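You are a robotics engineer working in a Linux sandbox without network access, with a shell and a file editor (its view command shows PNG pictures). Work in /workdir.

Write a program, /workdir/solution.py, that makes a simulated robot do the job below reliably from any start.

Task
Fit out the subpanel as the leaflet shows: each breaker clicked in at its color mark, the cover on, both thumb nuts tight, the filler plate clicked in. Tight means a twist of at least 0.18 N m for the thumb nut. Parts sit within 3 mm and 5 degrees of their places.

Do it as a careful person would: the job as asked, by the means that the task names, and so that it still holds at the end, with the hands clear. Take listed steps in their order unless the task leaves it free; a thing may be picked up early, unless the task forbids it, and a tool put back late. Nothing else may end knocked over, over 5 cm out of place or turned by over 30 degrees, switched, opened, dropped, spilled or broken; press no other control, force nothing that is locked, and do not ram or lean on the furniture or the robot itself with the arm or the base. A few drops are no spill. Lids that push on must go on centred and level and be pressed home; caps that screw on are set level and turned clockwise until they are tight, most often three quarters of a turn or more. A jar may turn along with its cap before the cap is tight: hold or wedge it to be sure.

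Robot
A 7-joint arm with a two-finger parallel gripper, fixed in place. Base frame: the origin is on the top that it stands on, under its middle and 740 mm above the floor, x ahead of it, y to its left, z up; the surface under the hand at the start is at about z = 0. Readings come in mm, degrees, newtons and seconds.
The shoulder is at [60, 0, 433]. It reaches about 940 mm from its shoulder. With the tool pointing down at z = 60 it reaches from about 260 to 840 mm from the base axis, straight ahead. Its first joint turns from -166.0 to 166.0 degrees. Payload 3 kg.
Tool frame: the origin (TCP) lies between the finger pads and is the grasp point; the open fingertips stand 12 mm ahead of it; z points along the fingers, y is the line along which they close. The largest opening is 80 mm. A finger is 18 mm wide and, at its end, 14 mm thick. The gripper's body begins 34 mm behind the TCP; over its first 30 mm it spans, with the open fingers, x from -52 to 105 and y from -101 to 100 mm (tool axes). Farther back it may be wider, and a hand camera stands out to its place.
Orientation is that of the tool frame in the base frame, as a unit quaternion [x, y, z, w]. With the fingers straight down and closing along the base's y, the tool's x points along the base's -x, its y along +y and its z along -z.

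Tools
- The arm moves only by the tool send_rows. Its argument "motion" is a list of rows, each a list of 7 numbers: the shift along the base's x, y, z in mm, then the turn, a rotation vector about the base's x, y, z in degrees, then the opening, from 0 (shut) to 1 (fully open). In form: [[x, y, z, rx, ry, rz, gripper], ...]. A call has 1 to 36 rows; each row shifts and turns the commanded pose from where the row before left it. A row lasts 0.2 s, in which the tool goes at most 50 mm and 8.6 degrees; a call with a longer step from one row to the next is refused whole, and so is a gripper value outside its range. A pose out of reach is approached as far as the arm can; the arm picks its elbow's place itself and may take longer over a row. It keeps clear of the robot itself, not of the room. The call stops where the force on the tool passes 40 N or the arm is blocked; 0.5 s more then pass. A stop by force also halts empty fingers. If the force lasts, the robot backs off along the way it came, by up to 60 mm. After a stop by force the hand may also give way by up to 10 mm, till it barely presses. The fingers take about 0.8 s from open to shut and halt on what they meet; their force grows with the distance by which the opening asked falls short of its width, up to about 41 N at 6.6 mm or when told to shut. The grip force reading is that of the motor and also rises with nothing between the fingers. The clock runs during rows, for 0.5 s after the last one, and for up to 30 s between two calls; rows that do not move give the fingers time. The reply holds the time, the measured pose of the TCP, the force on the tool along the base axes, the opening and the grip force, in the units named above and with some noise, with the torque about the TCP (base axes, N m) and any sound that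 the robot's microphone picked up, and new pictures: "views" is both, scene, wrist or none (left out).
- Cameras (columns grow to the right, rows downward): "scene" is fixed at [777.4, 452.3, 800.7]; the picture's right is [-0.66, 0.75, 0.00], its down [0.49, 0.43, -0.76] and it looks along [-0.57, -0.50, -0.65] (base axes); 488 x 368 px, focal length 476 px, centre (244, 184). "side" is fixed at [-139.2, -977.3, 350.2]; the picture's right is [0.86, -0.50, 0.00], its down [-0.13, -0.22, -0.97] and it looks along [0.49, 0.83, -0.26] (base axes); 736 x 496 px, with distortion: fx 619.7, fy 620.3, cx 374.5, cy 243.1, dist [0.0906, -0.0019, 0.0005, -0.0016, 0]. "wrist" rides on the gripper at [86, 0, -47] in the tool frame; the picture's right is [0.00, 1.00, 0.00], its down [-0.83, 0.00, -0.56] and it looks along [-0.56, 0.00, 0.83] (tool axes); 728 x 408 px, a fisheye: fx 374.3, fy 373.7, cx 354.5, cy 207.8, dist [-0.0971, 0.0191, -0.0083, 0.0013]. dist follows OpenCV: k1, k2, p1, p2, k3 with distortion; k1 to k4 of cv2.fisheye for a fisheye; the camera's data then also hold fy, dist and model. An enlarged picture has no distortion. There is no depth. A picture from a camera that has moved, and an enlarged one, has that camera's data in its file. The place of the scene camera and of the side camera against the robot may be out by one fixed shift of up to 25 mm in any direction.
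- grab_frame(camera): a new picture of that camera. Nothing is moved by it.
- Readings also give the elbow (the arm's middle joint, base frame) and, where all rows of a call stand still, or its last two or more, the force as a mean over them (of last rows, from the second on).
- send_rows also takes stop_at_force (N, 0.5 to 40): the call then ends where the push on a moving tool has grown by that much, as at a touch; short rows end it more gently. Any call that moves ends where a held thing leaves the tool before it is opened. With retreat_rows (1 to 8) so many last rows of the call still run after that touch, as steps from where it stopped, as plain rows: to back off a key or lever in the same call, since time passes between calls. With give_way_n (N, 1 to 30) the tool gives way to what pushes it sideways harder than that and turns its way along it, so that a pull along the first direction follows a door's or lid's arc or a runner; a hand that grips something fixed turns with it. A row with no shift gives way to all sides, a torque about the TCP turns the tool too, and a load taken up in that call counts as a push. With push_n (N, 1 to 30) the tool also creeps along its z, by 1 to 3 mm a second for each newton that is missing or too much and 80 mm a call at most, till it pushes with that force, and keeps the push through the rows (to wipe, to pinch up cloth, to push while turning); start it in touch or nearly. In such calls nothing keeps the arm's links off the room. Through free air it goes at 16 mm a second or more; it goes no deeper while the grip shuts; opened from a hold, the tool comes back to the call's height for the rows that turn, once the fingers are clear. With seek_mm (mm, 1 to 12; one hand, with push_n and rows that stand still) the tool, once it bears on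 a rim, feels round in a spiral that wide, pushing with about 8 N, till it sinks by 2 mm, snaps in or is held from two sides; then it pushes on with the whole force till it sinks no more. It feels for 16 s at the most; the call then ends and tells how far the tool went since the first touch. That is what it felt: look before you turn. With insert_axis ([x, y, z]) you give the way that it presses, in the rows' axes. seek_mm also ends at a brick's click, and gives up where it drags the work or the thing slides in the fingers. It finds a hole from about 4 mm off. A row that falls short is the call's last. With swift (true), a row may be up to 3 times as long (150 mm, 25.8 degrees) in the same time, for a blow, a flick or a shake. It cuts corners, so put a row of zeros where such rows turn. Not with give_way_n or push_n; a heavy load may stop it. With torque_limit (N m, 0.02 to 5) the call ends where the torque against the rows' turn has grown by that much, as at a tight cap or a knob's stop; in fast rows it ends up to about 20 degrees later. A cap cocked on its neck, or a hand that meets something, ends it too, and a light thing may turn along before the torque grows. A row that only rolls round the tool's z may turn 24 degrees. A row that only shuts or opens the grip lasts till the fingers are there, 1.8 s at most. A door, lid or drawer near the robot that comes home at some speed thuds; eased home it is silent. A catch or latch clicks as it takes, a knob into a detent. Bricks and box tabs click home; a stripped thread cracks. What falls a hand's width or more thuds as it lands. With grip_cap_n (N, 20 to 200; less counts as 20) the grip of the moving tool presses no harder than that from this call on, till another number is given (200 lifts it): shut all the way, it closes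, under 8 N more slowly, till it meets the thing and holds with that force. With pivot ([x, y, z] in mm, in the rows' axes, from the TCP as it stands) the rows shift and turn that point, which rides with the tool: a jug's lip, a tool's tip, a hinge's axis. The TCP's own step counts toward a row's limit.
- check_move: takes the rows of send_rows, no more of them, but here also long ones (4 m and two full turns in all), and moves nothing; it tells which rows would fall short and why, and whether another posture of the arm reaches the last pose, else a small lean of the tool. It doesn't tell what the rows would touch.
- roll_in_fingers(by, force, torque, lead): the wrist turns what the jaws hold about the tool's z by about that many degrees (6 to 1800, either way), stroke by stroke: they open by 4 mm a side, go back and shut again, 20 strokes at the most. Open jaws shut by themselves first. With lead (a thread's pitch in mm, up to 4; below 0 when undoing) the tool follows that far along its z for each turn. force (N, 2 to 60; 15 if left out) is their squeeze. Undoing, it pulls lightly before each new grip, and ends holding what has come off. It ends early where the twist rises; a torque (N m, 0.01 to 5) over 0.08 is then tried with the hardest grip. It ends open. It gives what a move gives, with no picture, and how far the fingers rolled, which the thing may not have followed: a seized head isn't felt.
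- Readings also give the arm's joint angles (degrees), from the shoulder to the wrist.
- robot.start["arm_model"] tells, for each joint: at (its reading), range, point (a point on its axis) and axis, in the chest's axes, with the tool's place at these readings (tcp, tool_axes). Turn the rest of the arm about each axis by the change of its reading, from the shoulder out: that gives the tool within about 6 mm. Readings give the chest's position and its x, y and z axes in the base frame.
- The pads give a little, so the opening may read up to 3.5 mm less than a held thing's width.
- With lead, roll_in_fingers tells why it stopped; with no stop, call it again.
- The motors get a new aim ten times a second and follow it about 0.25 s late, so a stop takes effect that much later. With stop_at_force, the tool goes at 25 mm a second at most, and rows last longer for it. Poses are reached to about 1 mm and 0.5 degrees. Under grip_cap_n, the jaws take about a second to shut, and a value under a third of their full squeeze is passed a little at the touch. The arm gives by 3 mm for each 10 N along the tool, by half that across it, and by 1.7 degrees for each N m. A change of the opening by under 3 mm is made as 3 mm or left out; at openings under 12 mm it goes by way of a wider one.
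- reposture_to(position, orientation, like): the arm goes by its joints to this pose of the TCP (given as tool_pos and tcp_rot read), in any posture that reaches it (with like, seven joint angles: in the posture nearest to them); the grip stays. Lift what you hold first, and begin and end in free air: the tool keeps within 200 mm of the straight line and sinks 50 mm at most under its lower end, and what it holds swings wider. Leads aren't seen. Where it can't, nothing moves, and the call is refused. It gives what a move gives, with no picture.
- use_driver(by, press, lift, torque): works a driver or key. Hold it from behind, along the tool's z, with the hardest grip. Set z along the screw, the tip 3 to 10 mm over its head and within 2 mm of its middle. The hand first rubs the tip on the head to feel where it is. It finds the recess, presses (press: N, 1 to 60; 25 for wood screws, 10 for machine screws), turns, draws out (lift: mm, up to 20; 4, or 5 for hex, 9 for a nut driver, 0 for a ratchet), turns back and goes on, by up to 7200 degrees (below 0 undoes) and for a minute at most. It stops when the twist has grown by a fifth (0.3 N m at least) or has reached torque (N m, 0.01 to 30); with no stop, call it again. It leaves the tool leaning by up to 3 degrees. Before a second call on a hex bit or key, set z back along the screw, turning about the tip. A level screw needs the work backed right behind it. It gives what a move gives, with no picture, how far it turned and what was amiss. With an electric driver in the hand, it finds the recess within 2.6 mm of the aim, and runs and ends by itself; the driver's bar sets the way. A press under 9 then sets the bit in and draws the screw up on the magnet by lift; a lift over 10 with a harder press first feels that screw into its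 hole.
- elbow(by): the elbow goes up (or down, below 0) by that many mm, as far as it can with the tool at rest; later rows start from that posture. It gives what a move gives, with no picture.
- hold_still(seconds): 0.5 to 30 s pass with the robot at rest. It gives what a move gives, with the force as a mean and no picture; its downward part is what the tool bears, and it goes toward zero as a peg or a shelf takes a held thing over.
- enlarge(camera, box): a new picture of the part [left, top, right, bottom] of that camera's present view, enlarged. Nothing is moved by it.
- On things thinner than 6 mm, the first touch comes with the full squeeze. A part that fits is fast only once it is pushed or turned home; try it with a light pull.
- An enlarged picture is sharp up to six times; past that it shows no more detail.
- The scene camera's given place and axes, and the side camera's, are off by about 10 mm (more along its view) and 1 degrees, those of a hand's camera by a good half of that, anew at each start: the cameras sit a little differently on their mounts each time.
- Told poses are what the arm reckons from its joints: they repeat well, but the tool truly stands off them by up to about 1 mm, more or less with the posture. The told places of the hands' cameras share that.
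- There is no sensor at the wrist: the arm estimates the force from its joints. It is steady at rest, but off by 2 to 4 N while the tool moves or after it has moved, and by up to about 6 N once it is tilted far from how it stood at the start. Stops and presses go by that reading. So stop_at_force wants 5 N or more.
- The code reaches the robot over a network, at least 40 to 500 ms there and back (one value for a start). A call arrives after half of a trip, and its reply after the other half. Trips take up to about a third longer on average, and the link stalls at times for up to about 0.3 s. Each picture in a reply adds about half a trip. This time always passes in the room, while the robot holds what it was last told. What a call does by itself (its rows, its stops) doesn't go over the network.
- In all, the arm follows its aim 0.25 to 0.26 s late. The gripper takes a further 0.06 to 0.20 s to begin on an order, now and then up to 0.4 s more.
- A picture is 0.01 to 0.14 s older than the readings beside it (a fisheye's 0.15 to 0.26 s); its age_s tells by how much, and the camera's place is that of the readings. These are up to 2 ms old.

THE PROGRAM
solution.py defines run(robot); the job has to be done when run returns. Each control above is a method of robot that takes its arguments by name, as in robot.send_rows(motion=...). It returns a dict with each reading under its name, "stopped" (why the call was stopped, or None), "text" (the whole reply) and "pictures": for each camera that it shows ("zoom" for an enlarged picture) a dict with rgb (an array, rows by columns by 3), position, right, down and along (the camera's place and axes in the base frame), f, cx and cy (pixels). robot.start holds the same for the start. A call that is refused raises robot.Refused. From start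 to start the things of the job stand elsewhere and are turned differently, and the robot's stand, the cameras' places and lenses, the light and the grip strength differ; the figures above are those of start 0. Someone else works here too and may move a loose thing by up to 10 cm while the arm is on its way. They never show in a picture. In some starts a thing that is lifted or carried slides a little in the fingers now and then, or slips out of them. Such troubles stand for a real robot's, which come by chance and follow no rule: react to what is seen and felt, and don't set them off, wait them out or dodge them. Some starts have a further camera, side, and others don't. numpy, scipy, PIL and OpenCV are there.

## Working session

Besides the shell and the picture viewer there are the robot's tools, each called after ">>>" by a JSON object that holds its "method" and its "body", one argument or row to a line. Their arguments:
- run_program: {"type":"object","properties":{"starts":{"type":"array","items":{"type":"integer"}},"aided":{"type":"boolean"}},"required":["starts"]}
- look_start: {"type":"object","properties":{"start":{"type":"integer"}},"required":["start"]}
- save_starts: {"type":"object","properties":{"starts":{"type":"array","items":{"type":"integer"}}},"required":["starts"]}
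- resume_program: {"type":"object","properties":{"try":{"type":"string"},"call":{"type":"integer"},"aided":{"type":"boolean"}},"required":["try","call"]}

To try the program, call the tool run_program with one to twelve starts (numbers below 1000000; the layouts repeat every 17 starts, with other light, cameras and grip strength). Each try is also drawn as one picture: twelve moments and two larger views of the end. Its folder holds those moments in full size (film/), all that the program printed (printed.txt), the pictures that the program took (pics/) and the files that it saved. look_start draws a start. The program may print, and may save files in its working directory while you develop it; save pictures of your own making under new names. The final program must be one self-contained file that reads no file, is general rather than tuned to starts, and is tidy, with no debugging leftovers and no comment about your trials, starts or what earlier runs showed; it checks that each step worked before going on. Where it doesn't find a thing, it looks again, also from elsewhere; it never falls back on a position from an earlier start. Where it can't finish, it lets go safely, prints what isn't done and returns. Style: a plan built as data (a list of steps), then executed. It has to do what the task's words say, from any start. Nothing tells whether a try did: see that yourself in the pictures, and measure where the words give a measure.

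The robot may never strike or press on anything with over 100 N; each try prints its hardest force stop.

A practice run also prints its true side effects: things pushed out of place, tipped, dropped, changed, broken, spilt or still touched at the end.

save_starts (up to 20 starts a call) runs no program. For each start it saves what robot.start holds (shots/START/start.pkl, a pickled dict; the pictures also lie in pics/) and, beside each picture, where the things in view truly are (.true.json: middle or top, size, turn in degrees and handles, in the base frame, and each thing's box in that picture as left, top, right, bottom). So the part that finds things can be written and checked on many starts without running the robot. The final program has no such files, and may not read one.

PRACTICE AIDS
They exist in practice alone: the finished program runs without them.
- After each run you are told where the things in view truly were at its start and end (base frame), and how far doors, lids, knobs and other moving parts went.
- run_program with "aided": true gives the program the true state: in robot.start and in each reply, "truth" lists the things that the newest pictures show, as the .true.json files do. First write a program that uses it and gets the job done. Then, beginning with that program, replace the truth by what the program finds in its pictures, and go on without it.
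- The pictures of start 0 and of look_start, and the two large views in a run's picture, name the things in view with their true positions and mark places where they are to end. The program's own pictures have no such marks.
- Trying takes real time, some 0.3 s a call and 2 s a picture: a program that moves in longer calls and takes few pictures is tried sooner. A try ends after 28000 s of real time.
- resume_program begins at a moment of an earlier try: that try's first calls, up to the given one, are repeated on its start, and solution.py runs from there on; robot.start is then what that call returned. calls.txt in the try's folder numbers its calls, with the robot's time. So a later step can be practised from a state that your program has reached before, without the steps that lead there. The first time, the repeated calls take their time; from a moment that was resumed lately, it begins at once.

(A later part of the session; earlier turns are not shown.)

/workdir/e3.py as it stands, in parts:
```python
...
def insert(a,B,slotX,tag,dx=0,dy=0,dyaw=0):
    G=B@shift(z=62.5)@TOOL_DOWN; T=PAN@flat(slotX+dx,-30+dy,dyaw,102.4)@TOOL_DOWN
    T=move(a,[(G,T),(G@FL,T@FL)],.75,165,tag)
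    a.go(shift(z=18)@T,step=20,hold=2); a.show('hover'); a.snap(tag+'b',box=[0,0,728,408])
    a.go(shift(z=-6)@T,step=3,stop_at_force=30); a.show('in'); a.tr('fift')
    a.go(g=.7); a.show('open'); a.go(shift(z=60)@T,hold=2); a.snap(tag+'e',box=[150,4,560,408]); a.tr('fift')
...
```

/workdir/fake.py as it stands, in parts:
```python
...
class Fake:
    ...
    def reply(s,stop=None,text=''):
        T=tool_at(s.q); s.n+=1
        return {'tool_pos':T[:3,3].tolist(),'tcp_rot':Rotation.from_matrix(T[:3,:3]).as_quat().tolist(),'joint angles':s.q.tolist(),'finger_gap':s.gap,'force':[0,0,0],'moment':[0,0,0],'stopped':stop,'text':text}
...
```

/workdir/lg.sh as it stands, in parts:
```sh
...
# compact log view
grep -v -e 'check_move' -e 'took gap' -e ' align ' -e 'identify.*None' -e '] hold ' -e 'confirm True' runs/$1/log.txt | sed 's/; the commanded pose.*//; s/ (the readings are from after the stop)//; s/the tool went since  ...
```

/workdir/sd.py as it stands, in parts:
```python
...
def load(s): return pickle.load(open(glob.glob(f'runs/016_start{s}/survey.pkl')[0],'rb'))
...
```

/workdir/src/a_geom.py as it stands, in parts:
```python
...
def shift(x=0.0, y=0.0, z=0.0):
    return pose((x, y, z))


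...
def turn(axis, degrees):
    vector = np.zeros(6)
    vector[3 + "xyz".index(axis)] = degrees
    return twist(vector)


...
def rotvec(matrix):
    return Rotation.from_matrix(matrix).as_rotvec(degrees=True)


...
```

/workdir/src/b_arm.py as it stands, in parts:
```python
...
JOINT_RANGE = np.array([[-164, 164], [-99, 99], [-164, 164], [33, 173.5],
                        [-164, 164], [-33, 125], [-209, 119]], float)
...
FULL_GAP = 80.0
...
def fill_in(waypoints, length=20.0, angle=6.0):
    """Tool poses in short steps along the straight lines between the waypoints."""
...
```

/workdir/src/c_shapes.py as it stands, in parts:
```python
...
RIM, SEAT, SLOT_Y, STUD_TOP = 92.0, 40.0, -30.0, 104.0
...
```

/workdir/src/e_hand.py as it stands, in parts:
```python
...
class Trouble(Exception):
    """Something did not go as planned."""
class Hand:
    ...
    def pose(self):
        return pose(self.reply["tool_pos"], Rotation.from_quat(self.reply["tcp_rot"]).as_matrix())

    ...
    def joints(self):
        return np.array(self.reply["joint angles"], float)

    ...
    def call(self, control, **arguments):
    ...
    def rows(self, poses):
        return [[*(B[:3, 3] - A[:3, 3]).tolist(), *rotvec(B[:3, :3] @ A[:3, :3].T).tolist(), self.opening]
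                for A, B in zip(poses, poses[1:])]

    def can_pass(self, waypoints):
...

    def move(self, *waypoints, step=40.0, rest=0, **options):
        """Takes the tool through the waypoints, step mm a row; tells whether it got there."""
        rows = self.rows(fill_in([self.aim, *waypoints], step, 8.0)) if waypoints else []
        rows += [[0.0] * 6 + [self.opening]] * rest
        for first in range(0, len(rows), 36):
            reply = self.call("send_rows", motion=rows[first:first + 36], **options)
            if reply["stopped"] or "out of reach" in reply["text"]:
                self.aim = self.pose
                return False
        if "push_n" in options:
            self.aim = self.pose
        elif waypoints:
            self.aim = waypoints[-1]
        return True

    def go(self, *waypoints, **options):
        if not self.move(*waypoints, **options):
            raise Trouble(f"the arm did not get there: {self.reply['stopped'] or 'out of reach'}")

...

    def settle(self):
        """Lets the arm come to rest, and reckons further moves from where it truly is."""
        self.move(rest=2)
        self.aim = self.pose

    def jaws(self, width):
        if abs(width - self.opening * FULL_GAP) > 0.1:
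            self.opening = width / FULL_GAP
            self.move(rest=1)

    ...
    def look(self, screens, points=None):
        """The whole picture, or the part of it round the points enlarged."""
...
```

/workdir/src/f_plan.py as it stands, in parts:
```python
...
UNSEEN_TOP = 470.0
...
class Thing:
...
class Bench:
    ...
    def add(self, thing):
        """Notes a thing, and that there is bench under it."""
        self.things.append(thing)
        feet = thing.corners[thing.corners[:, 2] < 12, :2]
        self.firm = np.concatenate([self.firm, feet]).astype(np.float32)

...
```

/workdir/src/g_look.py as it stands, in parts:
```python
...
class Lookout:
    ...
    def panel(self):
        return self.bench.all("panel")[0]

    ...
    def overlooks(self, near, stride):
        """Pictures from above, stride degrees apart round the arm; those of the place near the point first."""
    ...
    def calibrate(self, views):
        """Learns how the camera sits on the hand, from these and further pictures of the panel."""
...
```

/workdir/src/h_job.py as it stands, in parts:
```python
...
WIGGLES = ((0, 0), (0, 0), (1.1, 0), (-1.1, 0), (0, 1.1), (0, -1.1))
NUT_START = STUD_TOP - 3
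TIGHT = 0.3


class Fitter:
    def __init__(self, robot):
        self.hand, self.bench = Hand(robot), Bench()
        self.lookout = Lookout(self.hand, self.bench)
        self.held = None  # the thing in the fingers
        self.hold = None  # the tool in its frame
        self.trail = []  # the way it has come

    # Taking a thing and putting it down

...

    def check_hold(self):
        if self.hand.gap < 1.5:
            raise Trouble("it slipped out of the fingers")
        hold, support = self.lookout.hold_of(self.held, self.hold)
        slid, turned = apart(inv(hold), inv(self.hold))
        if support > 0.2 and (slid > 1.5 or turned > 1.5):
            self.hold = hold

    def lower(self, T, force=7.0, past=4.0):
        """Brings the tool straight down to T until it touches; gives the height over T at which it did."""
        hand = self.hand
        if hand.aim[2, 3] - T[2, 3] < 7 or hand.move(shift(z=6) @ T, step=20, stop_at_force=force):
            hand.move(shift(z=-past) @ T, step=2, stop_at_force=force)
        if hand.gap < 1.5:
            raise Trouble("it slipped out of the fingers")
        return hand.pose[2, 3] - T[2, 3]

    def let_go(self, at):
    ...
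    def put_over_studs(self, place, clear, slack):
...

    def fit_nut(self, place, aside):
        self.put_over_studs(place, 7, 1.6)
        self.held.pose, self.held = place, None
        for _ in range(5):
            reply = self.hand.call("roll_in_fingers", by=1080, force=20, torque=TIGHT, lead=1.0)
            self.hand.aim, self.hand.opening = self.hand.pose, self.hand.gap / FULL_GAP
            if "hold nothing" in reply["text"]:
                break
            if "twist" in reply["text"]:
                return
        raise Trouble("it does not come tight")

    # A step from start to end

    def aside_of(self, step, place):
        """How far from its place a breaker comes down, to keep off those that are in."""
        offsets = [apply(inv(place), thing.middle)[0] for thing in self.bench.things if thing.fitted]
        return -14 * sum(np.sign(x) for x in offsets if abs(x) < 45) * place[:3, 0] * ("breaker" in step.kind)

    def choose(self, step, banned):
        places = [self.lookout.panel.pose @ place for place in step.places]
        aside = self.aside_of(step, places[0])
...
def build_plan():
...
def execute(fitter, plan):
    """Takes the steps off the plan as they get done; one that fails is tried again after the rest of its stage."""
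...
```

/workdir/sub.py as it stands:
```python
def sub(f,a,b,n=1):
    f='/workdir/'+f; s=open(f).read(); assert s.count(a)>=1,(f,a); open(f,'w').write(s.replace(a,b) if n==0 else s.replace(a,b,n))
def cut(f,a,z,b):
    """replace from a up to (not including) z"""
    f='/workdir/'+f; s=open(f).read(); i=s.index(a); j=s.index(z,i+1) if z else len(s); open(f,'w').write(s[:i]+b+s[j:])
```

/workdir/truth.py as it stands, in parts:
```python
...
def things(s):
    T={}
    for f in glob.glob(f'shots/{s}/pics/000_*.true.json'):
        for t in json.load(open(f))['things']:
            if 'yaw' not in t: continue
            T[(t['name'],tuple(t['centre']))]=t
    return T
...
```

```bash
cd /workdir && sed -n 8,30p src/b_arm.py && cat > ex.py <<'EOF'
start=int(os.getcwd().split('start')[-1])
L=pickle.load(open('/workdir/layouts.pkl','rb'))[start%17]
lk=f.lookout
def lite():
    hand.go(shift(z=max(0, UNSEEN_TOP + 60 - hand.aim[2, 3])) @ hand.aim)
    for k,T in L: f.bench.add(Thing(k,T))
    lk.calibrate([next(lk.overlooks(lk.panel.middle,38))])
lite()
def roll(deg,pace,**o):
    n=int(math.ceil(abs(deg)/pace)); ax=hand.aim[:3,2]
    r=hand.call('send_rows',motion=[[0,0,0,*(ax*deg/n).tolist(),hand.opening]]*n+[[0]*6+[hand.opening]]*2,**o)
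    hand.aim=hand.pose if r['stopped'] else hand.aim@turn('z',deg)
    return r
def nz():
    c=[t for t in robot.truth if 'nut' in t['name']]
    t=min(c,key=lambda t:np.linalg.norm(np.array(t['centre'])-hand.pose[:3,3])); return t['centre'],t.get('yaw')
def nut(self,place,aside):
    self.put_over_studs(place, 7, 1.6)
    self.held.pose, self.held = place, None
    lo,hi=JOINT_RANGE[6]+[12,-12]; tot=0; tight=0
    for k in range(16):
        j=hand.joints[6]; slow=tot>1900
        if not slow:
            r=roll(hi-j,24,torque_limit=0.3)
        else:
            for n in range(12):
                r=roll(min(24,hi-hand.joints[6]),6,torque_limit=0.4); print('     ',round(hand.joints[6]),r['moment'],r['stopped'])
                if abs(r['moment'][2])>.15: tight+=1
                if hand.joints[6]>hi-3 or tight>5: break
        d=hand.joints[6]-j; tot+=d; m=r['moment'];F=hand.force
        if tight>5:
            for n in range(3): hand.move(rest=5); print('hold',hand.reply['moment'])
        hand.jaws(36); hand.move(rest=2); hand.look([]); 
        print(f'STROKE {k} d {d:.0f} tot {tot:.0f} M {m} F {F} open M {hand.reply["moment"]} z {hand.pose[2,3]:.1f}',nz(),r['stopped'],robot.clock)
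        if tight>5: break
        hand.move(shift(z=-d/360)@hand.aim); roll(lo-hand.joints[6],24); hand.jaws(0)
    for t in (0.22,0.3):
        r=hand.call("roll_in_fingers", by=200, force=40, torque=t, lead=1.0); print('RIF',t,r['text'].split('\n')[-3:])
    hand.aim, hand.opening = hand.pose, hand.gap / FULL_GAP
plan=build_plan()[6:8]; plan[1].fasten=nut
_PLAN[:]=plan; execute(f,plan)
EOF
```

```text
UPPER_ARM = np.array([82.5, 0.0, 316.0])
FOREARM = np.array([-82.5, 0.0, 384.0])
WRIST = np.array([-88.0, 0.0, 207.0])
# The elbow is kept short of straight, and the wrist from folding back on the forearm.
JOINT_RANGE = np.array([[-164, 164], [-99, 99], [-164, 164], [33, 173.5],
                        [-164, 164], [-33, 125], [-209, 119]], float)
TOOL_DOWN = pose(turn=np.diag([-1.0, 1.0, -1.0]))
FINGERTIP = 12.0
FULL_GAP = 80.0

# Balls round the links: (frame, x, y, z, radius), the frames as in link_frames.
LINK_BALLS = np.array([
    (0, 0, 60, 0, 64), (0, 0, -60, 0, 64),
    (1, 0, 0, 110, 64), (1, 0, 0, 190, 64), (1, 35, 0, 265, 64),
    (2, 0, 52, 0, 60), (2, 0, -52, 0, 60), (2, -55, 0, 65, 60),
    (2, -82.5, 0, 130, 60), (2, -82.5, 0, 175, 56),
    (3, 0, 55, -165, 42), (3, 0, 80, -115, 36), (3, 0, 85, -62, 40),
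    (3, 0, 75, 0, 53), (3, 0, 15, 0, 53),
    (4, -45, 0, 0, 56), (4, -88, 0, -38, 52), (4, -88, 0, 15, 52), (4, -88, 0, 70, 50)])
UPPER_BALLS, LOWER_BALLS = slice(0, 4), slice(9, None)
TRUNK_BALLS = np.array([(60, 0, z, 67) for z in (125, 170, 215, 260, 305, 350, 395)]
                       + [(-20, 0, 130, 80)], float)
```

>>> {"method": "run_program", "body": {
  "starts": [1025,1026],
  "aided": true
}}

```text
start 1025: the program ran to its end; ended at 330 s after 215 calls; force stops 0; side effects: none; picture: runs/023_start1025/film.png
truly, at the start (base frame, mm): subpanel cover middle [7.0, 339.0, 13.0], turned -15.0 degrees; fifteen-amp breaker middle [521.0, 117.0, 12.0], turned 90.0 degrees; twenty-amp breaker middle [617.0, 155.0, 38.0], turned -1.0 degrees; double breaker middle [549.0, 335.0, 25.0], turned -98.0 degrees; twenty-amp breaker middle [665.0, 335.0, 38.0], turned -19.0 degrees; fifteen-amp breaker middle [737.0, 512.0, 12.0], turned 125.0 degrees; ground fault breaker middle [713.0, 171.0, 12.0], turned -97.0 degrees; thumb nut middle [864.0, 205.0, 8.0], turned 165.0 degrees; thumb nut middle [796.0, 279.0, 8.0], turned 23.0 degrees; filler plate middle [771.0, 356.0, 13.0], turned 140.0 degrees
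truly, at the end (base frame, mm): subpanel cover middle [351.0, 310.0, 105.0], turned 0.0 degrees; fifteen-amp breaker middle [521.0, 117.0, 12.0], turned 90.0 degrees; twenty-amp breaker middle [617.0, 155.0, 38.0], turned -1.0 degrees; double breaker middle [549.0, 335.0, 25.0], turned -98.0 degrees; twenty-amp breaker middle [665.0, 335.0, 38.0], turned -19.0 degrees; fifteen-amp breaker middle [737.0, 512.0, 12.0], turned 125.0 degrees; ground fault breaker middle [713.0, 171.0, 12.0], turned -97.0 degrees; thumb nut middle [864.0, 205.0, 8.0], turned 165.0 degrees; thumb nut middle [245.0, 372.0, 103.0], turned -22.0 degrees; filler plate middle [771.0, 356.0, 13.0], turned 140.0 degrees; subpanel leaflet middle [296.0, 608.0, 133.0], turned -1.0 degrees

start 1026: the program ran to its end; ended at 300 s after 196 calls; force stops 0; side effects: none; picture: runs/023_start1026/film.png
truly, at the start (base frame, mm): subpanel cover middle [243.0, 105.0, 13.0], turned -89.0 degrees; fifteen-amp breaker middle [125.0, -424.0, 12.0], turned 76.0 degrees; twenty-amp breaker middle [248.0, -552.0, 38.0], turned -89.0 degrees; double breaker middle [357.0, -470.0, 25.0], turned 53.0 degrees; twenty-amp breaker middle [351.0, -567.0, 38.0], turned -79.0 degrees; fifteen-amp breaker middle [467.0, -592.0, 12.0], turned 89.0 degrees; ground fault breaker middle [112.0, -551.0, 37.0], turned -58.0 degrees; thumb nut middle [217.0, -597.0, 8.0], turned -164.0 degrees; thumb nut middle [362.0, -623.0, 8.0], turned 133.0 degrees; filler plate middle [393.0, -765.0, 13.0], turned -77.0 degrees
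truly, at the end (base frame, mm): subpanel cover middle [310.0, -251.0, 105.0], turned -90.0 degrees; fifteen-amp breaker middle [125.0, -424.0, 12.0], turned 76.0 degrees; twenty-amp breaker middle [248.0, -552.0, 38.0], turned -89.0 degrees; double breaker middle [357.0, -470.0, 25.0], turned 53.0 degrees; twenty-amp breaker middle [351.0, -567.0, 38.0], turned -79.0 degrees; fifteen-amp breaker middle [467.0, -592.0, 12.0], turned 89.0 degrees; ground fault breaker middle [112.0, -551.0, 37.0], turned -58.0 degrees; thumb nut middle [217.0, -597.0, 8.0], turned -164.0 degrees; thumb nut middle [372.0, -145.0, 103.0], turned -104.0 degrees; filler plate middle [393.0, -765.0, 13.0], turned -77.0 degrees; subpanel leaflet middle [554.0, -268.0, 133.0], turned -85.0 degrees
```

```bash
cd /workdir; for s in 1025 1026; do echo == $s; grep -e STROKE -e '^   *-\?[0-9]* \[' -e '^hold' -e RIF -e heard -e STEP runs/023_start$s/log.txt | sed 's/stopped in row [0-9]*: //; s/ (the readings.*one//' | cut -c1-170 | head -70; done
```

```text
== 1025
[42 t68 p9] STEP the cover True real 186
STROKE 0 d 31 tot 31 M [0.07, -0.12, 0.0] F [-0.26 -5.43  3.89] open M [0.03, -0.12, -0.02] z 116.1 ([245.0, 372.0, 109.0], -50.0) None 131.0
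STROKE 1 d 204 tot 234 M [0.1, -0.04, -0.05] F [-4.52 -2.21  0.36] open M [0.01, -0.04, -0.04] z 115.6 ([245.0, 372.0, 108.0], 64.0) None 142.4
STROKE 2 d 217 tot 451 M [-0.06, -0.1, -0.13] F [-3.34 -1.1   1.54] open M [-0.08, -0.02, -0.15] z 115.6 ([245.0, 372.0, 107.0], 167.0) None 154.2
STROKE 3 d 218 tot 669 M [-0.06, 0.07, -0.16] F [-2.17 -1.47  2.1 ] open M [-0.2, 0.02, -0.18] z 114.5 ([245.0, 372.0, 107.0], -95.0) None 165.5
STROKE 4 d 220 tot 889 M [0.02, 0.09, 0.0] F [-1.71 -1.84 -0.21] open M [-0.06, -0.01, -0.06] z 114.9 ([245.0, 372.0, 106.0], 3.0) None 177.9
STROKE 5 d 220 tot 1109 M [0.21, -0.01, -0.13] F [-2.45 -2.39  1.28] open M [0.12, 0.01, -0.14] z 114.3 ([245.0, 372.0, 105.0], 102.0) None 188.3
STROKE 6 d 223 tot 1333 M [-0.03, -0.11, 0.0] F [-3.02 -1.52  2.23] open M [-0.1, -0.1, -0.01] z 113.0 ([245.0, 372.0, 105.0], -161.0) None 198.9
STROKE 7 d 224 tot 1557 M [-0.07, -0.03, -0.07] F [-2.69 -0.27  1.26] open M [-0.31, -0.09, -0.09] z 112.7 ([245.0, 372.0, 104.0], -66.0) None 210.0
STROKE 8 d 224 tot 1782 M [-0.11, 0.18, 0.0] F [-1.73 -2.54  2.25] open M [-0.16, 0.2, -0.03] z 111.0 ([245.0, 372.0, 103.0], 29.0) None 222.4
STROKE 9 d 60 tot 1842 M [-0.1, 0.08, -0.37] F [-0.5  0.   1. ] open M [-0.13, -0.07, -0.17] z 111.5 ([245.0, 372.0, 103.0], -19.0) the torque grew by the amount asked; t
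STROKE 10 d 17 tot 1859 M [-0.24, 0.11, -0.02] F [-0.1  0.4  0.7] open M [-0.12, 0.04, -0.06] z 111.5 ([245.0, 372.0, 103.0], 3.0) the torque grew by the amount asked; th
STROKE 11 d 23 tot 1881 M [-0.15, -0.23, -0.11] F [-1.1  1.6  3.5] open M [-0.18, -0.23, -0.12] z 111.5 ([245.0, 372.0, 103.0], 0.0) the torque grew by the amount asked; 
STROKE 12 d 16 tot 1897 M [0.16, -0.21, -0.28] F [-0.4 -0.4  0.4] open M [0.01, -0.03, -0.09] z 111.5 ([245.0, 372.0, 103.0], -21.0) the torque grew by the amount asked; 
STROKE 13 d 26 tot 1923 M [-0.45, -0.07, -0.04] F [0.3 3.1 1.6] open M [-0.33, 0.01, -0.1] z 111.6 ([245.0, 372.0, 103.0], -1.0) the torque grew by the amount asked; the 
      -180 [0.0, 0.17, -0.12] the torque grew by the amount asked; the commanded pose is now the measured one
      -178 [0.07, -0.34, -0.04] the torque grew by the amount asked; the commanded pose is now the measured one
      -177 [-0.01, -0.18, -0.09] the torque grew by the amount asked; the commanded pose is now the measured one
      -176 [-0.1, -0.15, -0.09] the torque grew by the amount asked; the commanded pose is now the measured one
      -153 [-0.06, 0.31, 0.07] None
      -151 [0.0, 0.14, -0.01] the torque grew by the amount asked; the commanded pose is now the measured one
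      -149 [-0.03, -0.18, -0.14] the torque grew by the amount asked; the commanded pose is now the measured one
      -148 [-0.07, -0.01, -0.02] the torque grew by the amount asked; the commanded pose is now the measured one
      -125 [-0.3, -0.33, -0.25] None
      -122 [-0.47, -0.15, -0.11] the torque grew by the amount asked; the commanded pose is now the measured one
      -121 [-0.27, -0.02, -0.16] the torque grew by the amount asked; the commanded pose is now the measured one
      -120 [-0.34, -0.22, -0.08] the torque grew by the amount asked; the commanded pose is now the measured one
STROKE 14 d 76 tot 1999 M [-0.34, -0.22, -0.08] F [0.3 3.2 1.3] open M [-0.16, -0.06, -0.11] z 111.5 ([245.0, 372.0, 103.0], -21.0) the torque grew by the amount asked; t
      -178 [0.12, -0.09, -0.2] the torque grew by the amount asked; the commanded pose is now the measured one
      -176 [-0.11, 0.07, 0.06] the torque grew by the amount asked; the commanded pose is now the measured one
      -175 [0.01, -0.2, -0.06] the torque grew by the amount asked; the commanded pose is now the measured one
      -153 [-0.15, -0.01, 0.07] None
      -149 [-0.03, -0.25, -0.19] the torque grew by the amount asked; the commanded pose is now the measured one
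      -148 [0.01, 0.22, 0.07] the torque grew by the amount asked; the commanded pose is now the measured one
      -147 [-0.12, 0.07, 0.13] the torque grew by the amount asked; the commanded pose is now the measured one
      -125 [-0.3, 0.14, 0.17] None
      -117 [0.12, -0.02, -0.05] the torque grew by the amount asked; the commanded pose is now the measured one
      -115 [-0.11, -0.06, -0.22] the torque grew by the amount asked; the commanded pose is now the measured one
hold [0.05, 0.05, 0.01]
hold [0.06, 0.06, 0.06]
hold [0.04, 0.03, -0.02]
STROKE 15 d 78 tot 2076 M [-0.11, -0.06, -0.22] F [-0.9  0.4  1.2] open M [-0.12, -0.15, -0.05] z 111.7 ([245.0, 372.0, 103.0], -22.0) the torque grew by the amount asked
RIF 0.22 ['fingers rolled: 0.0', 'strokes: 2', 'stopped: the twist at the wrist rose to the torque asked for']
RIF 0.3 ['fingers rolled: 22.0', 'strokes: 2', 'stopped: the twist at the wrist rose to the torque asked for']
[215 t330 p29] STEP the left thumb nut True real 1068
== 1026
[42 t66 p9] STEP the cover True real 176
STROKE 0 d 39 tot 39 M [-0.15, 0.03, 0.37] F [-0.96  2.31  2.05] open M [-0.11, 0.01, 0.37] z 115.8 ([372.0, -145.0, 109.0], -151.0) None 133.7
STROKE 1 d 158 tot 197 M [-0.11, -0.06, -0.05] F [3.18 4.04 1.86] open M [-0.01, -0.19, 0.0] z 115.4 ([372.0, -145.0, 108.0], -12.0) None 144.9
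STROKE 2 d 172 tot 370 M [-0.14, -0.07, 0.31] F [1.55 6.22 0.67] open M [-0.06, -0.07, 0.21] z 115.1 ([372.0, -145.0, 108.0], 111.0) None 156.6
STROKE 3 d 172 tot 542 M [-0.15, 0.07, 0.02] F [3.35 5.27 1.34] open M [-0.16, -0.02, 0.17] z 114.6 ([372.0, -145.0, 107.0], -128.0) None 167.3
STROKE 4 d 171 tot 713 M [0.15, 0.15, -0.06] F [4.09 4.46 1.68] open M [0.11, 0.07, 0.05] z 113.6 ([372.0, -145.0, 106.0], -7.0) None 178.1
STROKE 5 d 170 tot 883 M [-0.01, 0.04, 0.17] F [3.74 3.79 1.75] open M [-0.06, 0.08, 0.18] z 113.2 ([372.0, -145.0, 106.0], 115.0) None 188.5
STROKE 6 d 168 tot 1051 M [-0.07, -0.14, 0.12] F [2.6  5.22 1.32] open M [0.07, 0.1, 0.04] z 112.5 ([372.0, -145.0, 105.0], -123.0) None 198.7
STROKE 7 d 168 tot 1219 M [-0.03, -0.06, 0.07] F [2.38 4.4  0.64] open M [-0.07, 0.04, 0.19] z 112.4 ([372.0, -145.0, 104.0], 0.0) None 210.0
STROKE 8 d 167 tot 1386 M [0.0, -0.09, 0.02] F [2.53 4.61 1.33] open M [0.01, -0.02, 0.05] z 112.1 ([372.0, -145.0, 104.0], 125.0) None 220.2
STROKE 9 d 155 tot 1541 M [-0.11, 0.29, -0.07] F [1.2 2.  1.6] open M [-0.16, 0.16, 0.16] z 112.0 ([372.0, -145.0, 103.0], -91.0) the torque grew by the amount asked; the
STROKE 10 d 14 tot 1555 M [-0.05, -0.07, 0.01] F [-1.   1.4  2.2] open M [-0.09, -0.09, 0.0] z 111.4 ([372.0, -145.0, 103.0], -106.0) the torque grew by the amount asked;
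STROKE 11 d 18 tot 1573 M [-0.19, 0.03, 0.19] F [0.1 0.7 1.2] open M [-0.16, -0.08, 0.21] z 111.5 ([372.0, -145.0, 103.0], -84.0) the torque grew by the amount asked; the
STROKE 12 d 14 tot 1587 M [0.11, 0.07, 0.18] F [-0.4  0.7  1.8] open M [-0.06, 0.02, 0.11] z 111.2 ([372.0, -145.0, 103.0], -103.0) the torque grew by the amount asked; t
STROKE 13 d 18 tot 1605 M [-0.27, -0.17, 0.22] F [-1.8  0.5  0.6] open M [-0.16, -0.09, 0.13] z 111.1 ([372.0, -145.0, 103.0], -106.0) the torque grew by the amount asked
STROKE 14 d 21 tot 1626 M [0.04, 0.31, 0.06] F [-1.1 -0.8  1.5] open M [0.01, 0.06, -0.04] z 111.2 ([372.0, -145.0, 103.0], -84.0) the torque grew by the amount asked; th
STROKE 15 d 17 tot 1643 M [0.12, -0.11, 0.08] F [-1.3  1.4  1.8] open M [-0.15, -0.15, 0.23] z 111.2 ([372.0, -145.0, 103.0], -104.0) the torque grew by the amount asked;
RIF 0.22 ['fingers rolled: 2.0', 'strokes: 2', 'stopped: the twist at the wrist rose to the torque asked for']
RIF 0.3 ['fingers rolled: 1.0', 'strokes: 2', 'stopped: the twist at the wrist rose to the torque asked for']
[196 t300 p29] STEP the left thumb nut True real 926
```

```bash
cd /workdir && cat sub.py && sed -n 40,102p src/a_geom.py && cat fake.py
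```

```text
def sub(f,a,b,n=1):
    f='/workdir/'+f; s=open(f).read(); assert s.count(a)>=1,(f,a); open(f,'w').write(s.replace(a,b) if n==0 else s.replace(a,b,n))
def cut(f,a,z,b):
    """replace from a up to (not including) z"""
    f='/workdir/'+f; s=open(f).read(); i=s.index(a); j=s.index(z,i+1) if z else len(s); open(f,'w').write(s[:i]+b+s[j:])
    vector[3 + "xyz".index(axis)] = degrees
    return twist(vector)


def flat(x, y, yaw, z=0.0):
    return shift(x, y, z) @ turn("z", yaw)


def inv(T):
    return pose(-T[:3, :3].T @ T[:3, 3], T[:3, :3].T)


def apply(T, points):
    return np.asarray(points, float) @ T[:3, :3].T + T[:3, 3]


def rotvec(matrix):
    return Rotation.from_matrix(matrix).as_rotvec(degrees=True)


def apart(A, B):
    """Distance and angle between two poses."""
    return np.linalg.norm(A[:3, 3] - B[:3, 3]), np.linalg.norm(rotvec(A[:3, :3] @ B[:3, :3].T))


def between(A, B, share):
    spin = twist(np.r_[0, 0, 0, share * rotvec(B[:3, :3] @ A[:3, :3].T)])
    return pose(A[:3, 3] + share * (B[:3, 3] - A[:3, 3]), spin[:3, :3] @ A[:3, :3])


def yaw_of(T):
    return math.degrees(math.atan2(T[1, 0], T[0, 0]))


def unit(v):
    v = np.asarray(v, float)
    return v / np.maximum(np.linalg.norm(v, axis=-1, keepdims=True), 1e-12)


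def square_up(matrix):
    u, _, vt = np.linalg.svd(matrix)
    return u @ vt


def box(x0, x1, y0, y1, z0, z1):
    return np.array([[x0, y0, z0], [x1, y1, z1]], float)


def corners(b):
    return np.array([[b[i, 0], b[j, 1], b[k, 2]] for i in (0, 1) for j in (0, 1) for k in (0, 1)])


def rays_blocked(eye, points, boxes, slack=0.35):
    """Whether the line of sight from eye to each point passes through one of the boxes."""
    blocked = np.zeros(len(points), bool)
    ray = points - eye
    ray = np.where(np.abs(ray) < 1e-9, 1e-9, ray)
    for lo, hi in boxes:
        trim = np.minimum(slack, (hi - lo) / 3)
        a, b = (lo + trim - eye) / ray, (hi - trim - eye) / ray
        enter, leave = np.minimum(a, b).max(1), np.maximum(a, b).min(1)
        blocked |= (enter < leave) & (enter < 1) & (leave > 0)
    return blocked
"""Kinematic stand-in for the robot: runs the real Fitter logic with true poses instead of pictures."""
import os
exec(open('dev.py').read())
L=pickle.load(open('layouts.pkl','rb'))
PIC=json.load(open('runs/019_start1013/pics/022_wrist.json'))
class Fake:
    class Refused(Exception): pass
    def __init__(s,q): s.q=np.array(q,float); s.gap=80.; s.t=0; s.n=0; s.aim=tool_at(s.q); s.start=s.reply(); s.width=0
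    def reply(s,stop=None,text=''):
        T=tool_at(s.q); s.n+=1
        return {'tool_pos':T[:3,3].tolist(),'tcp_rot':Rotation.from_matrix(T[:3,:3]).as_quat().tolist(),'joint angles':s.q.tolist(),'finger_gap':s.gap,'force':[0,0,0],'moment':[0,0,0],'stopped':stop,'text':text}
    def send_rows(s,motion,**o):
        for r in motion:
            B=pose(s.aim[:3,3]+r[:3],twist([0,0,0,*r[3:6]])[:3,:3]@s.aim[:3,:3])
            if np.abs(r[:6]).max()>0:
                p=follow(s.q,fill_in([s.aim,B],15,4))
                if not len(p): s.aim=tool_at(s.q); return s.reply(None,'out of reach')
                s.q=p[0,-1]
            s.aim=B; s.gap=max(r[6]*80,s.width); s.t+=.2 if 'stop_at_force' not in o else max(.2,np.linalg.norm(r[:3])/25)
        s.t+=.7
        return s.reply()
    def check_move(s,motion): return {'text':''}
    def reposture_to(s,position,orientation,like):
        s.t+=1+np.abs(s.q-like).max()/45; s.q=np.array(like); s.aim=tool_at(s.q); return s.reply()
def view_at(hand,screens):
    C=hand.pose@CAMERA_ON_TOOL
    return View(dict(PIC,rgb=np.zeros((408,728,3),np.uint8),position=C[:3,3],right=C[:3,0],down=C[:3,1],along=C[:3,2]),np.eye(4),[*screens,(hand.pose,finger_boxes(hand.gap)+PALM_BOXES)])
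def play(name,items,q0,upto=99,verbose=False):
    robot=Fake(q0); f=Fitter(robot); lk=f.lookout; truth=[Thing(k,T) for k,T in items]; log=[]; t0=time.time()
    looks=[0]
    def look(points=None,without=None): looks[0]+=1; return view_at(f.hand,f.bench.screens(without))
    lk.look=look
    def visible(v,t,share):
        scr=v.screens; v.screens=[s for s in scr if s[1] is not t.shape.boxes]+[(o.pose,o.shape.boxes) for o in truth if o is not t and o.kind in PARTS]
        P=apply(t.pose,t.shape.spots[::3]); ok=v.shows(v.project(P),10)&~v.hides(P); v.screens=scr
        return ok.mean()>share
    def find_large(kind,near,poses=None):
        t=[t for t in truth if t.kind==kind][0]
        for v in lk.overlooks(near,38):
            if visible(v,t,.6) and np.linalg.norm((t.middle-v.eye)[:2])<400: f.bench.add(t); return t,v
        raise Trouble('no '+kind)
    def find_parts(kinds,near):
        n=0
        for v in lk.overlooks(near,20):
            n+=1
            for t in truth:
                if t.kind in PARTS and t not in f.bench.things and visible(v,t,.85) and np.linalg.norm((t.middle-v.eye)[:2])<520: f.bench.add(t)
            if not lk.missing(kinds): break
        log.append(f'looks{n}'+str(lk.missing(kinds) or ''))
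    lk.find_large=find_large; lk.find_parts=find_parts
    g=globals(); g['align']=lambda m,p,s:(m,p); g['refine']=lambda sh,v,T,*a:(T,1); g['locate']=lambda sh,c,poses,*a,**k:(1,1,1,poses[0]); g['Chart']=lambda *a,**k:None
    lk.confirm=lambda t:True; lk.hold_of=lambda t,h:(h,1)
    def take(t,leg): f.reach_for(t,leg); robot.width=leg.grip.width; f.hand.jaws(0); f.held,f.hold,f.trail=t,leg.grip.hold,[f.hand.aim]
    def lower(T,**k): f.hand.go(T); return 0
    def let_go(at,plain=f.let_go): w=robot.width; robot.width=0; plain(at)
    def slide(t,leg): f.reach_for(t,leg); f.hand.go(leg.way[-1]); t.pose=leg.goal
    def fasten(self,place,aside): f.hand.go(place@f.hold)
    def run_leg(step,t,leg,aside,plain=f.run_leg):
        log.append(('D' if not leg.grip.width else 'F' if leg.final else 'U' if leg.goal[2,2]>.9 else 'H')); plain(step,t,leg,aside)
    f.take,f.lower,f.let_go,f.slide,f.run_leg=take,lower,let_go,slide,run_leg
    plan=build_plan()[:upto]
    for s in plan: s.fasten=fasten
    def do(step,plain=f.do):
        log.append(' '+step.kind[0]+':'); r=plain(step)
        if not r: log.append('FAIL')
        return r
    f.do=do
    try: lk.survey(); log.append(f' t{robot.t:.0f} v{looks[0]}'); execute(f,plan)
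    except Trouble as t:
        import traceback; log.append(f' GIVEUP {t} {[x.name for x in traceback.extract_tb(t.__traceback__)][1:]} {robot.q.round()}')
    print(name,''.join(log),f't{robot.t:.0f} cpu{time.time()-t0:.0f}','LEFT %d'%len(plan) if plan else '',flush=True)
    return f
def q_of(s): return pickle.load(open(f'shots/{s}/start.pkl','rb'))['joint angles']
if __name__=='__main__':
    for s in map(int,sys.argv[2:]): play(s,L[s],q_of(s),int(sys.argv[1]))
```

```bash
cd /workdir && cat > /tmp/e.py <<'EOF'
import sys; sys.path.insert(0,'/workdir')
from sub import *
sub('src/e_hand.py','''    def move(self, *waypoints, step=40.0, rest=0, **options):
        """Takes the tool through the waypoints, step mm a row; tells whether it got there."""
        rows = self.rows(fill_in([self.aim, *waypoints], step, 8.0)) if waypoints else []
''','''    def move(self, *waypoints, step=40.0, spin=8.0, rest=0, **options):
        """Takes the tool through the waypoints, step mm and spin degrees a row; tells whether it got there."""
        rows = self.rows(fill_in([self.aim, *waypoints], step, spin)) if waypoints else []
''')
sub('src/e_hand.py','''        return [[*(B[:3, 3] - A[:3, 3]).tolist(), *rotvec(B[:3, :3] @ A[:3, :3].T).tolist(), self.opening]
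                for A, B in zip(poses, poses[1:])]
''','''        return [np.r_[B[:3, 3] - A[:3, 3], rotvec(B[:3, :3] @ A[:3, :3].T), self.opening].round(5).tolist()
                for A, B in zip(poses, poses[1:])]
''')
sub('src/e_hand.py','''    def settle(self):
''','''    def roll(self, degrees, spin, **options):
        """Rolls the tool about the fingers; tells whether it met no twist that stopped it."""
        self.move(*[self.aim @ turn("z", degrees * share) for share in (0.5, 1)], spin=spin, **options)
        return not self.reply["stopped"]

    def settle(self):
''')
sub('src/h_job.py','''NUT_START = STUD_TOP - 3
TIGHT = 0.3
''','''NUT_START, NUT_TRAVEL = STUD_TOP - 3, 6.0
# The twist at which a nut counts as tight, well over what the job asks; and the last joint's stroke in turning it.
TIGHT = 0.28
STROKE = (-160.0, 70.0)
''')
cut('src/h_job.py','    def fit_nut(','    # A step from start to end','''    def fit_nut(self, place, aside):
        """Runs the nut down in brisk strokes, and tightens it in a slow one."""
        hand, bears = self.hand, False
        self.put_over_studs(place, 7, 1.6)
        lowest = hand.aim[2, 3] - NUT_TRAVEL
        for _ in range(20):
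            first = hand.joints[6]
            if bears and not hand.roll(90, 3, torque_limit=TIGHT):
                hand.roll(6, 2)  # takes up what the arm gave back at the stop
                return
            bears = not bears and first < STROKE[1] and not hand.roll(STROKE[1] - first, 20, torque_limit=TIGHT)
            hand.jaws(36)
            hand.go(shift(z=max((first - hand.joints[6]) / 360, lowest - hand.aim[2, 3])) @ hand.aim)
            hand.roll(STROKE[0] - hand.joints[6], 20)
            hand.jaws(0)
            self.check_gap()
        if hand.move(shift(z=7) @ hand.aim, step=2, stop_at_force=6):
            raise Trouble("its thread does not take")
        self.doubts.append("a thumb nut is on its stud but was not felt to come tight")

''')
sub('src/h_job.py','''        self.trail = []  # the way it has come
''','''        self.trail = []  # the way it has come
        self.doubts = []
''')
sub('src/h_job.py','''    def check_hold(self):
        if self.hand.gap < 1.5:
            raise Trouble("it slipped out of the fingers")
''','''    def check_gap(self):
        if self.hand.gap < 1.5:
            self.bench.things.remove(self.held)
            self.held, self.lost_at = None, self.hand.pose[:3, 3]
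            raise Trouble("it slipped out of the fingers")

    def check_hold(self):
        self.check_gap()
''')
sub('src/h_job.py','''        if hand.gap < 1.5:
            raise Trouble("it slipped out of the fingers")
        return hand.pose[2, 3] - T[2, 3]
''','''        self.check_gap()
        return hand.pose[2, 3] - T[2, 3]
''')
sub('src/h_job.py','''            if hand.gap < 1.5:
                raise Trouble("it slipped out of the fingers")
            if height < slack''','''            self.check_gap()
            if height < slack''')
EOF
python3 /tmp/e.py; ls runs/021_start1026/pics | head -30; grep -n "def fill_in" -A12 src/*.py
```

```text
000_scene.json
000_scene.png
000_side.json
000_side.png
000_wrist.json
000_wrist.png
006_wrist.json
006_wrist.png
010_wrist.json
010_wrist.png
015_wrist.json
015_wrist.png
018_wrist.json
018_wrist.png
023_wrist.json
023_wrist.png
025_wrist.json
025_wrist.png
028_wrist.json
028_wrist.png
030_wrist.json
030_wrist.png
037_wrist.json
037_wrist.png
041_wrist.json
041_wrist.png
042_zoom.json
042_zoom.png
043_zoom.json
043_zoom.png
src/b_arm.py:106:def fill_in(waypoints, length=20.0, angle=6.0):
src/b_arm.py-107-    """Tool poses in short steps along the straight lines between the waypoints."""
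src/b_arm.py-108-    poses = [waypoints[0]]
src/b_arm.py-109-    for A, B in zip(waypoints, waypoints[1:]):
src/b_arm.py-110-        distance, swing = apart(A, B)
src/b_arm.py-111-        count = int(max(distance / length, swing / angle)) + 1
src/b_arm.py-112-        poses += [between(A, B, k / count) for k in range(1, count + 1)]
src/b_arm.py-113-    return np.array(poses)
src/b_arm.py-114-
src/b_arm.py-115-
src/b_arm.py-116-def follow(starts, poses):
src/b_arm.py-117-    """For each start from which the arm can take the tool through the poses, the postures passed.
src/b_arm.py-118-
```

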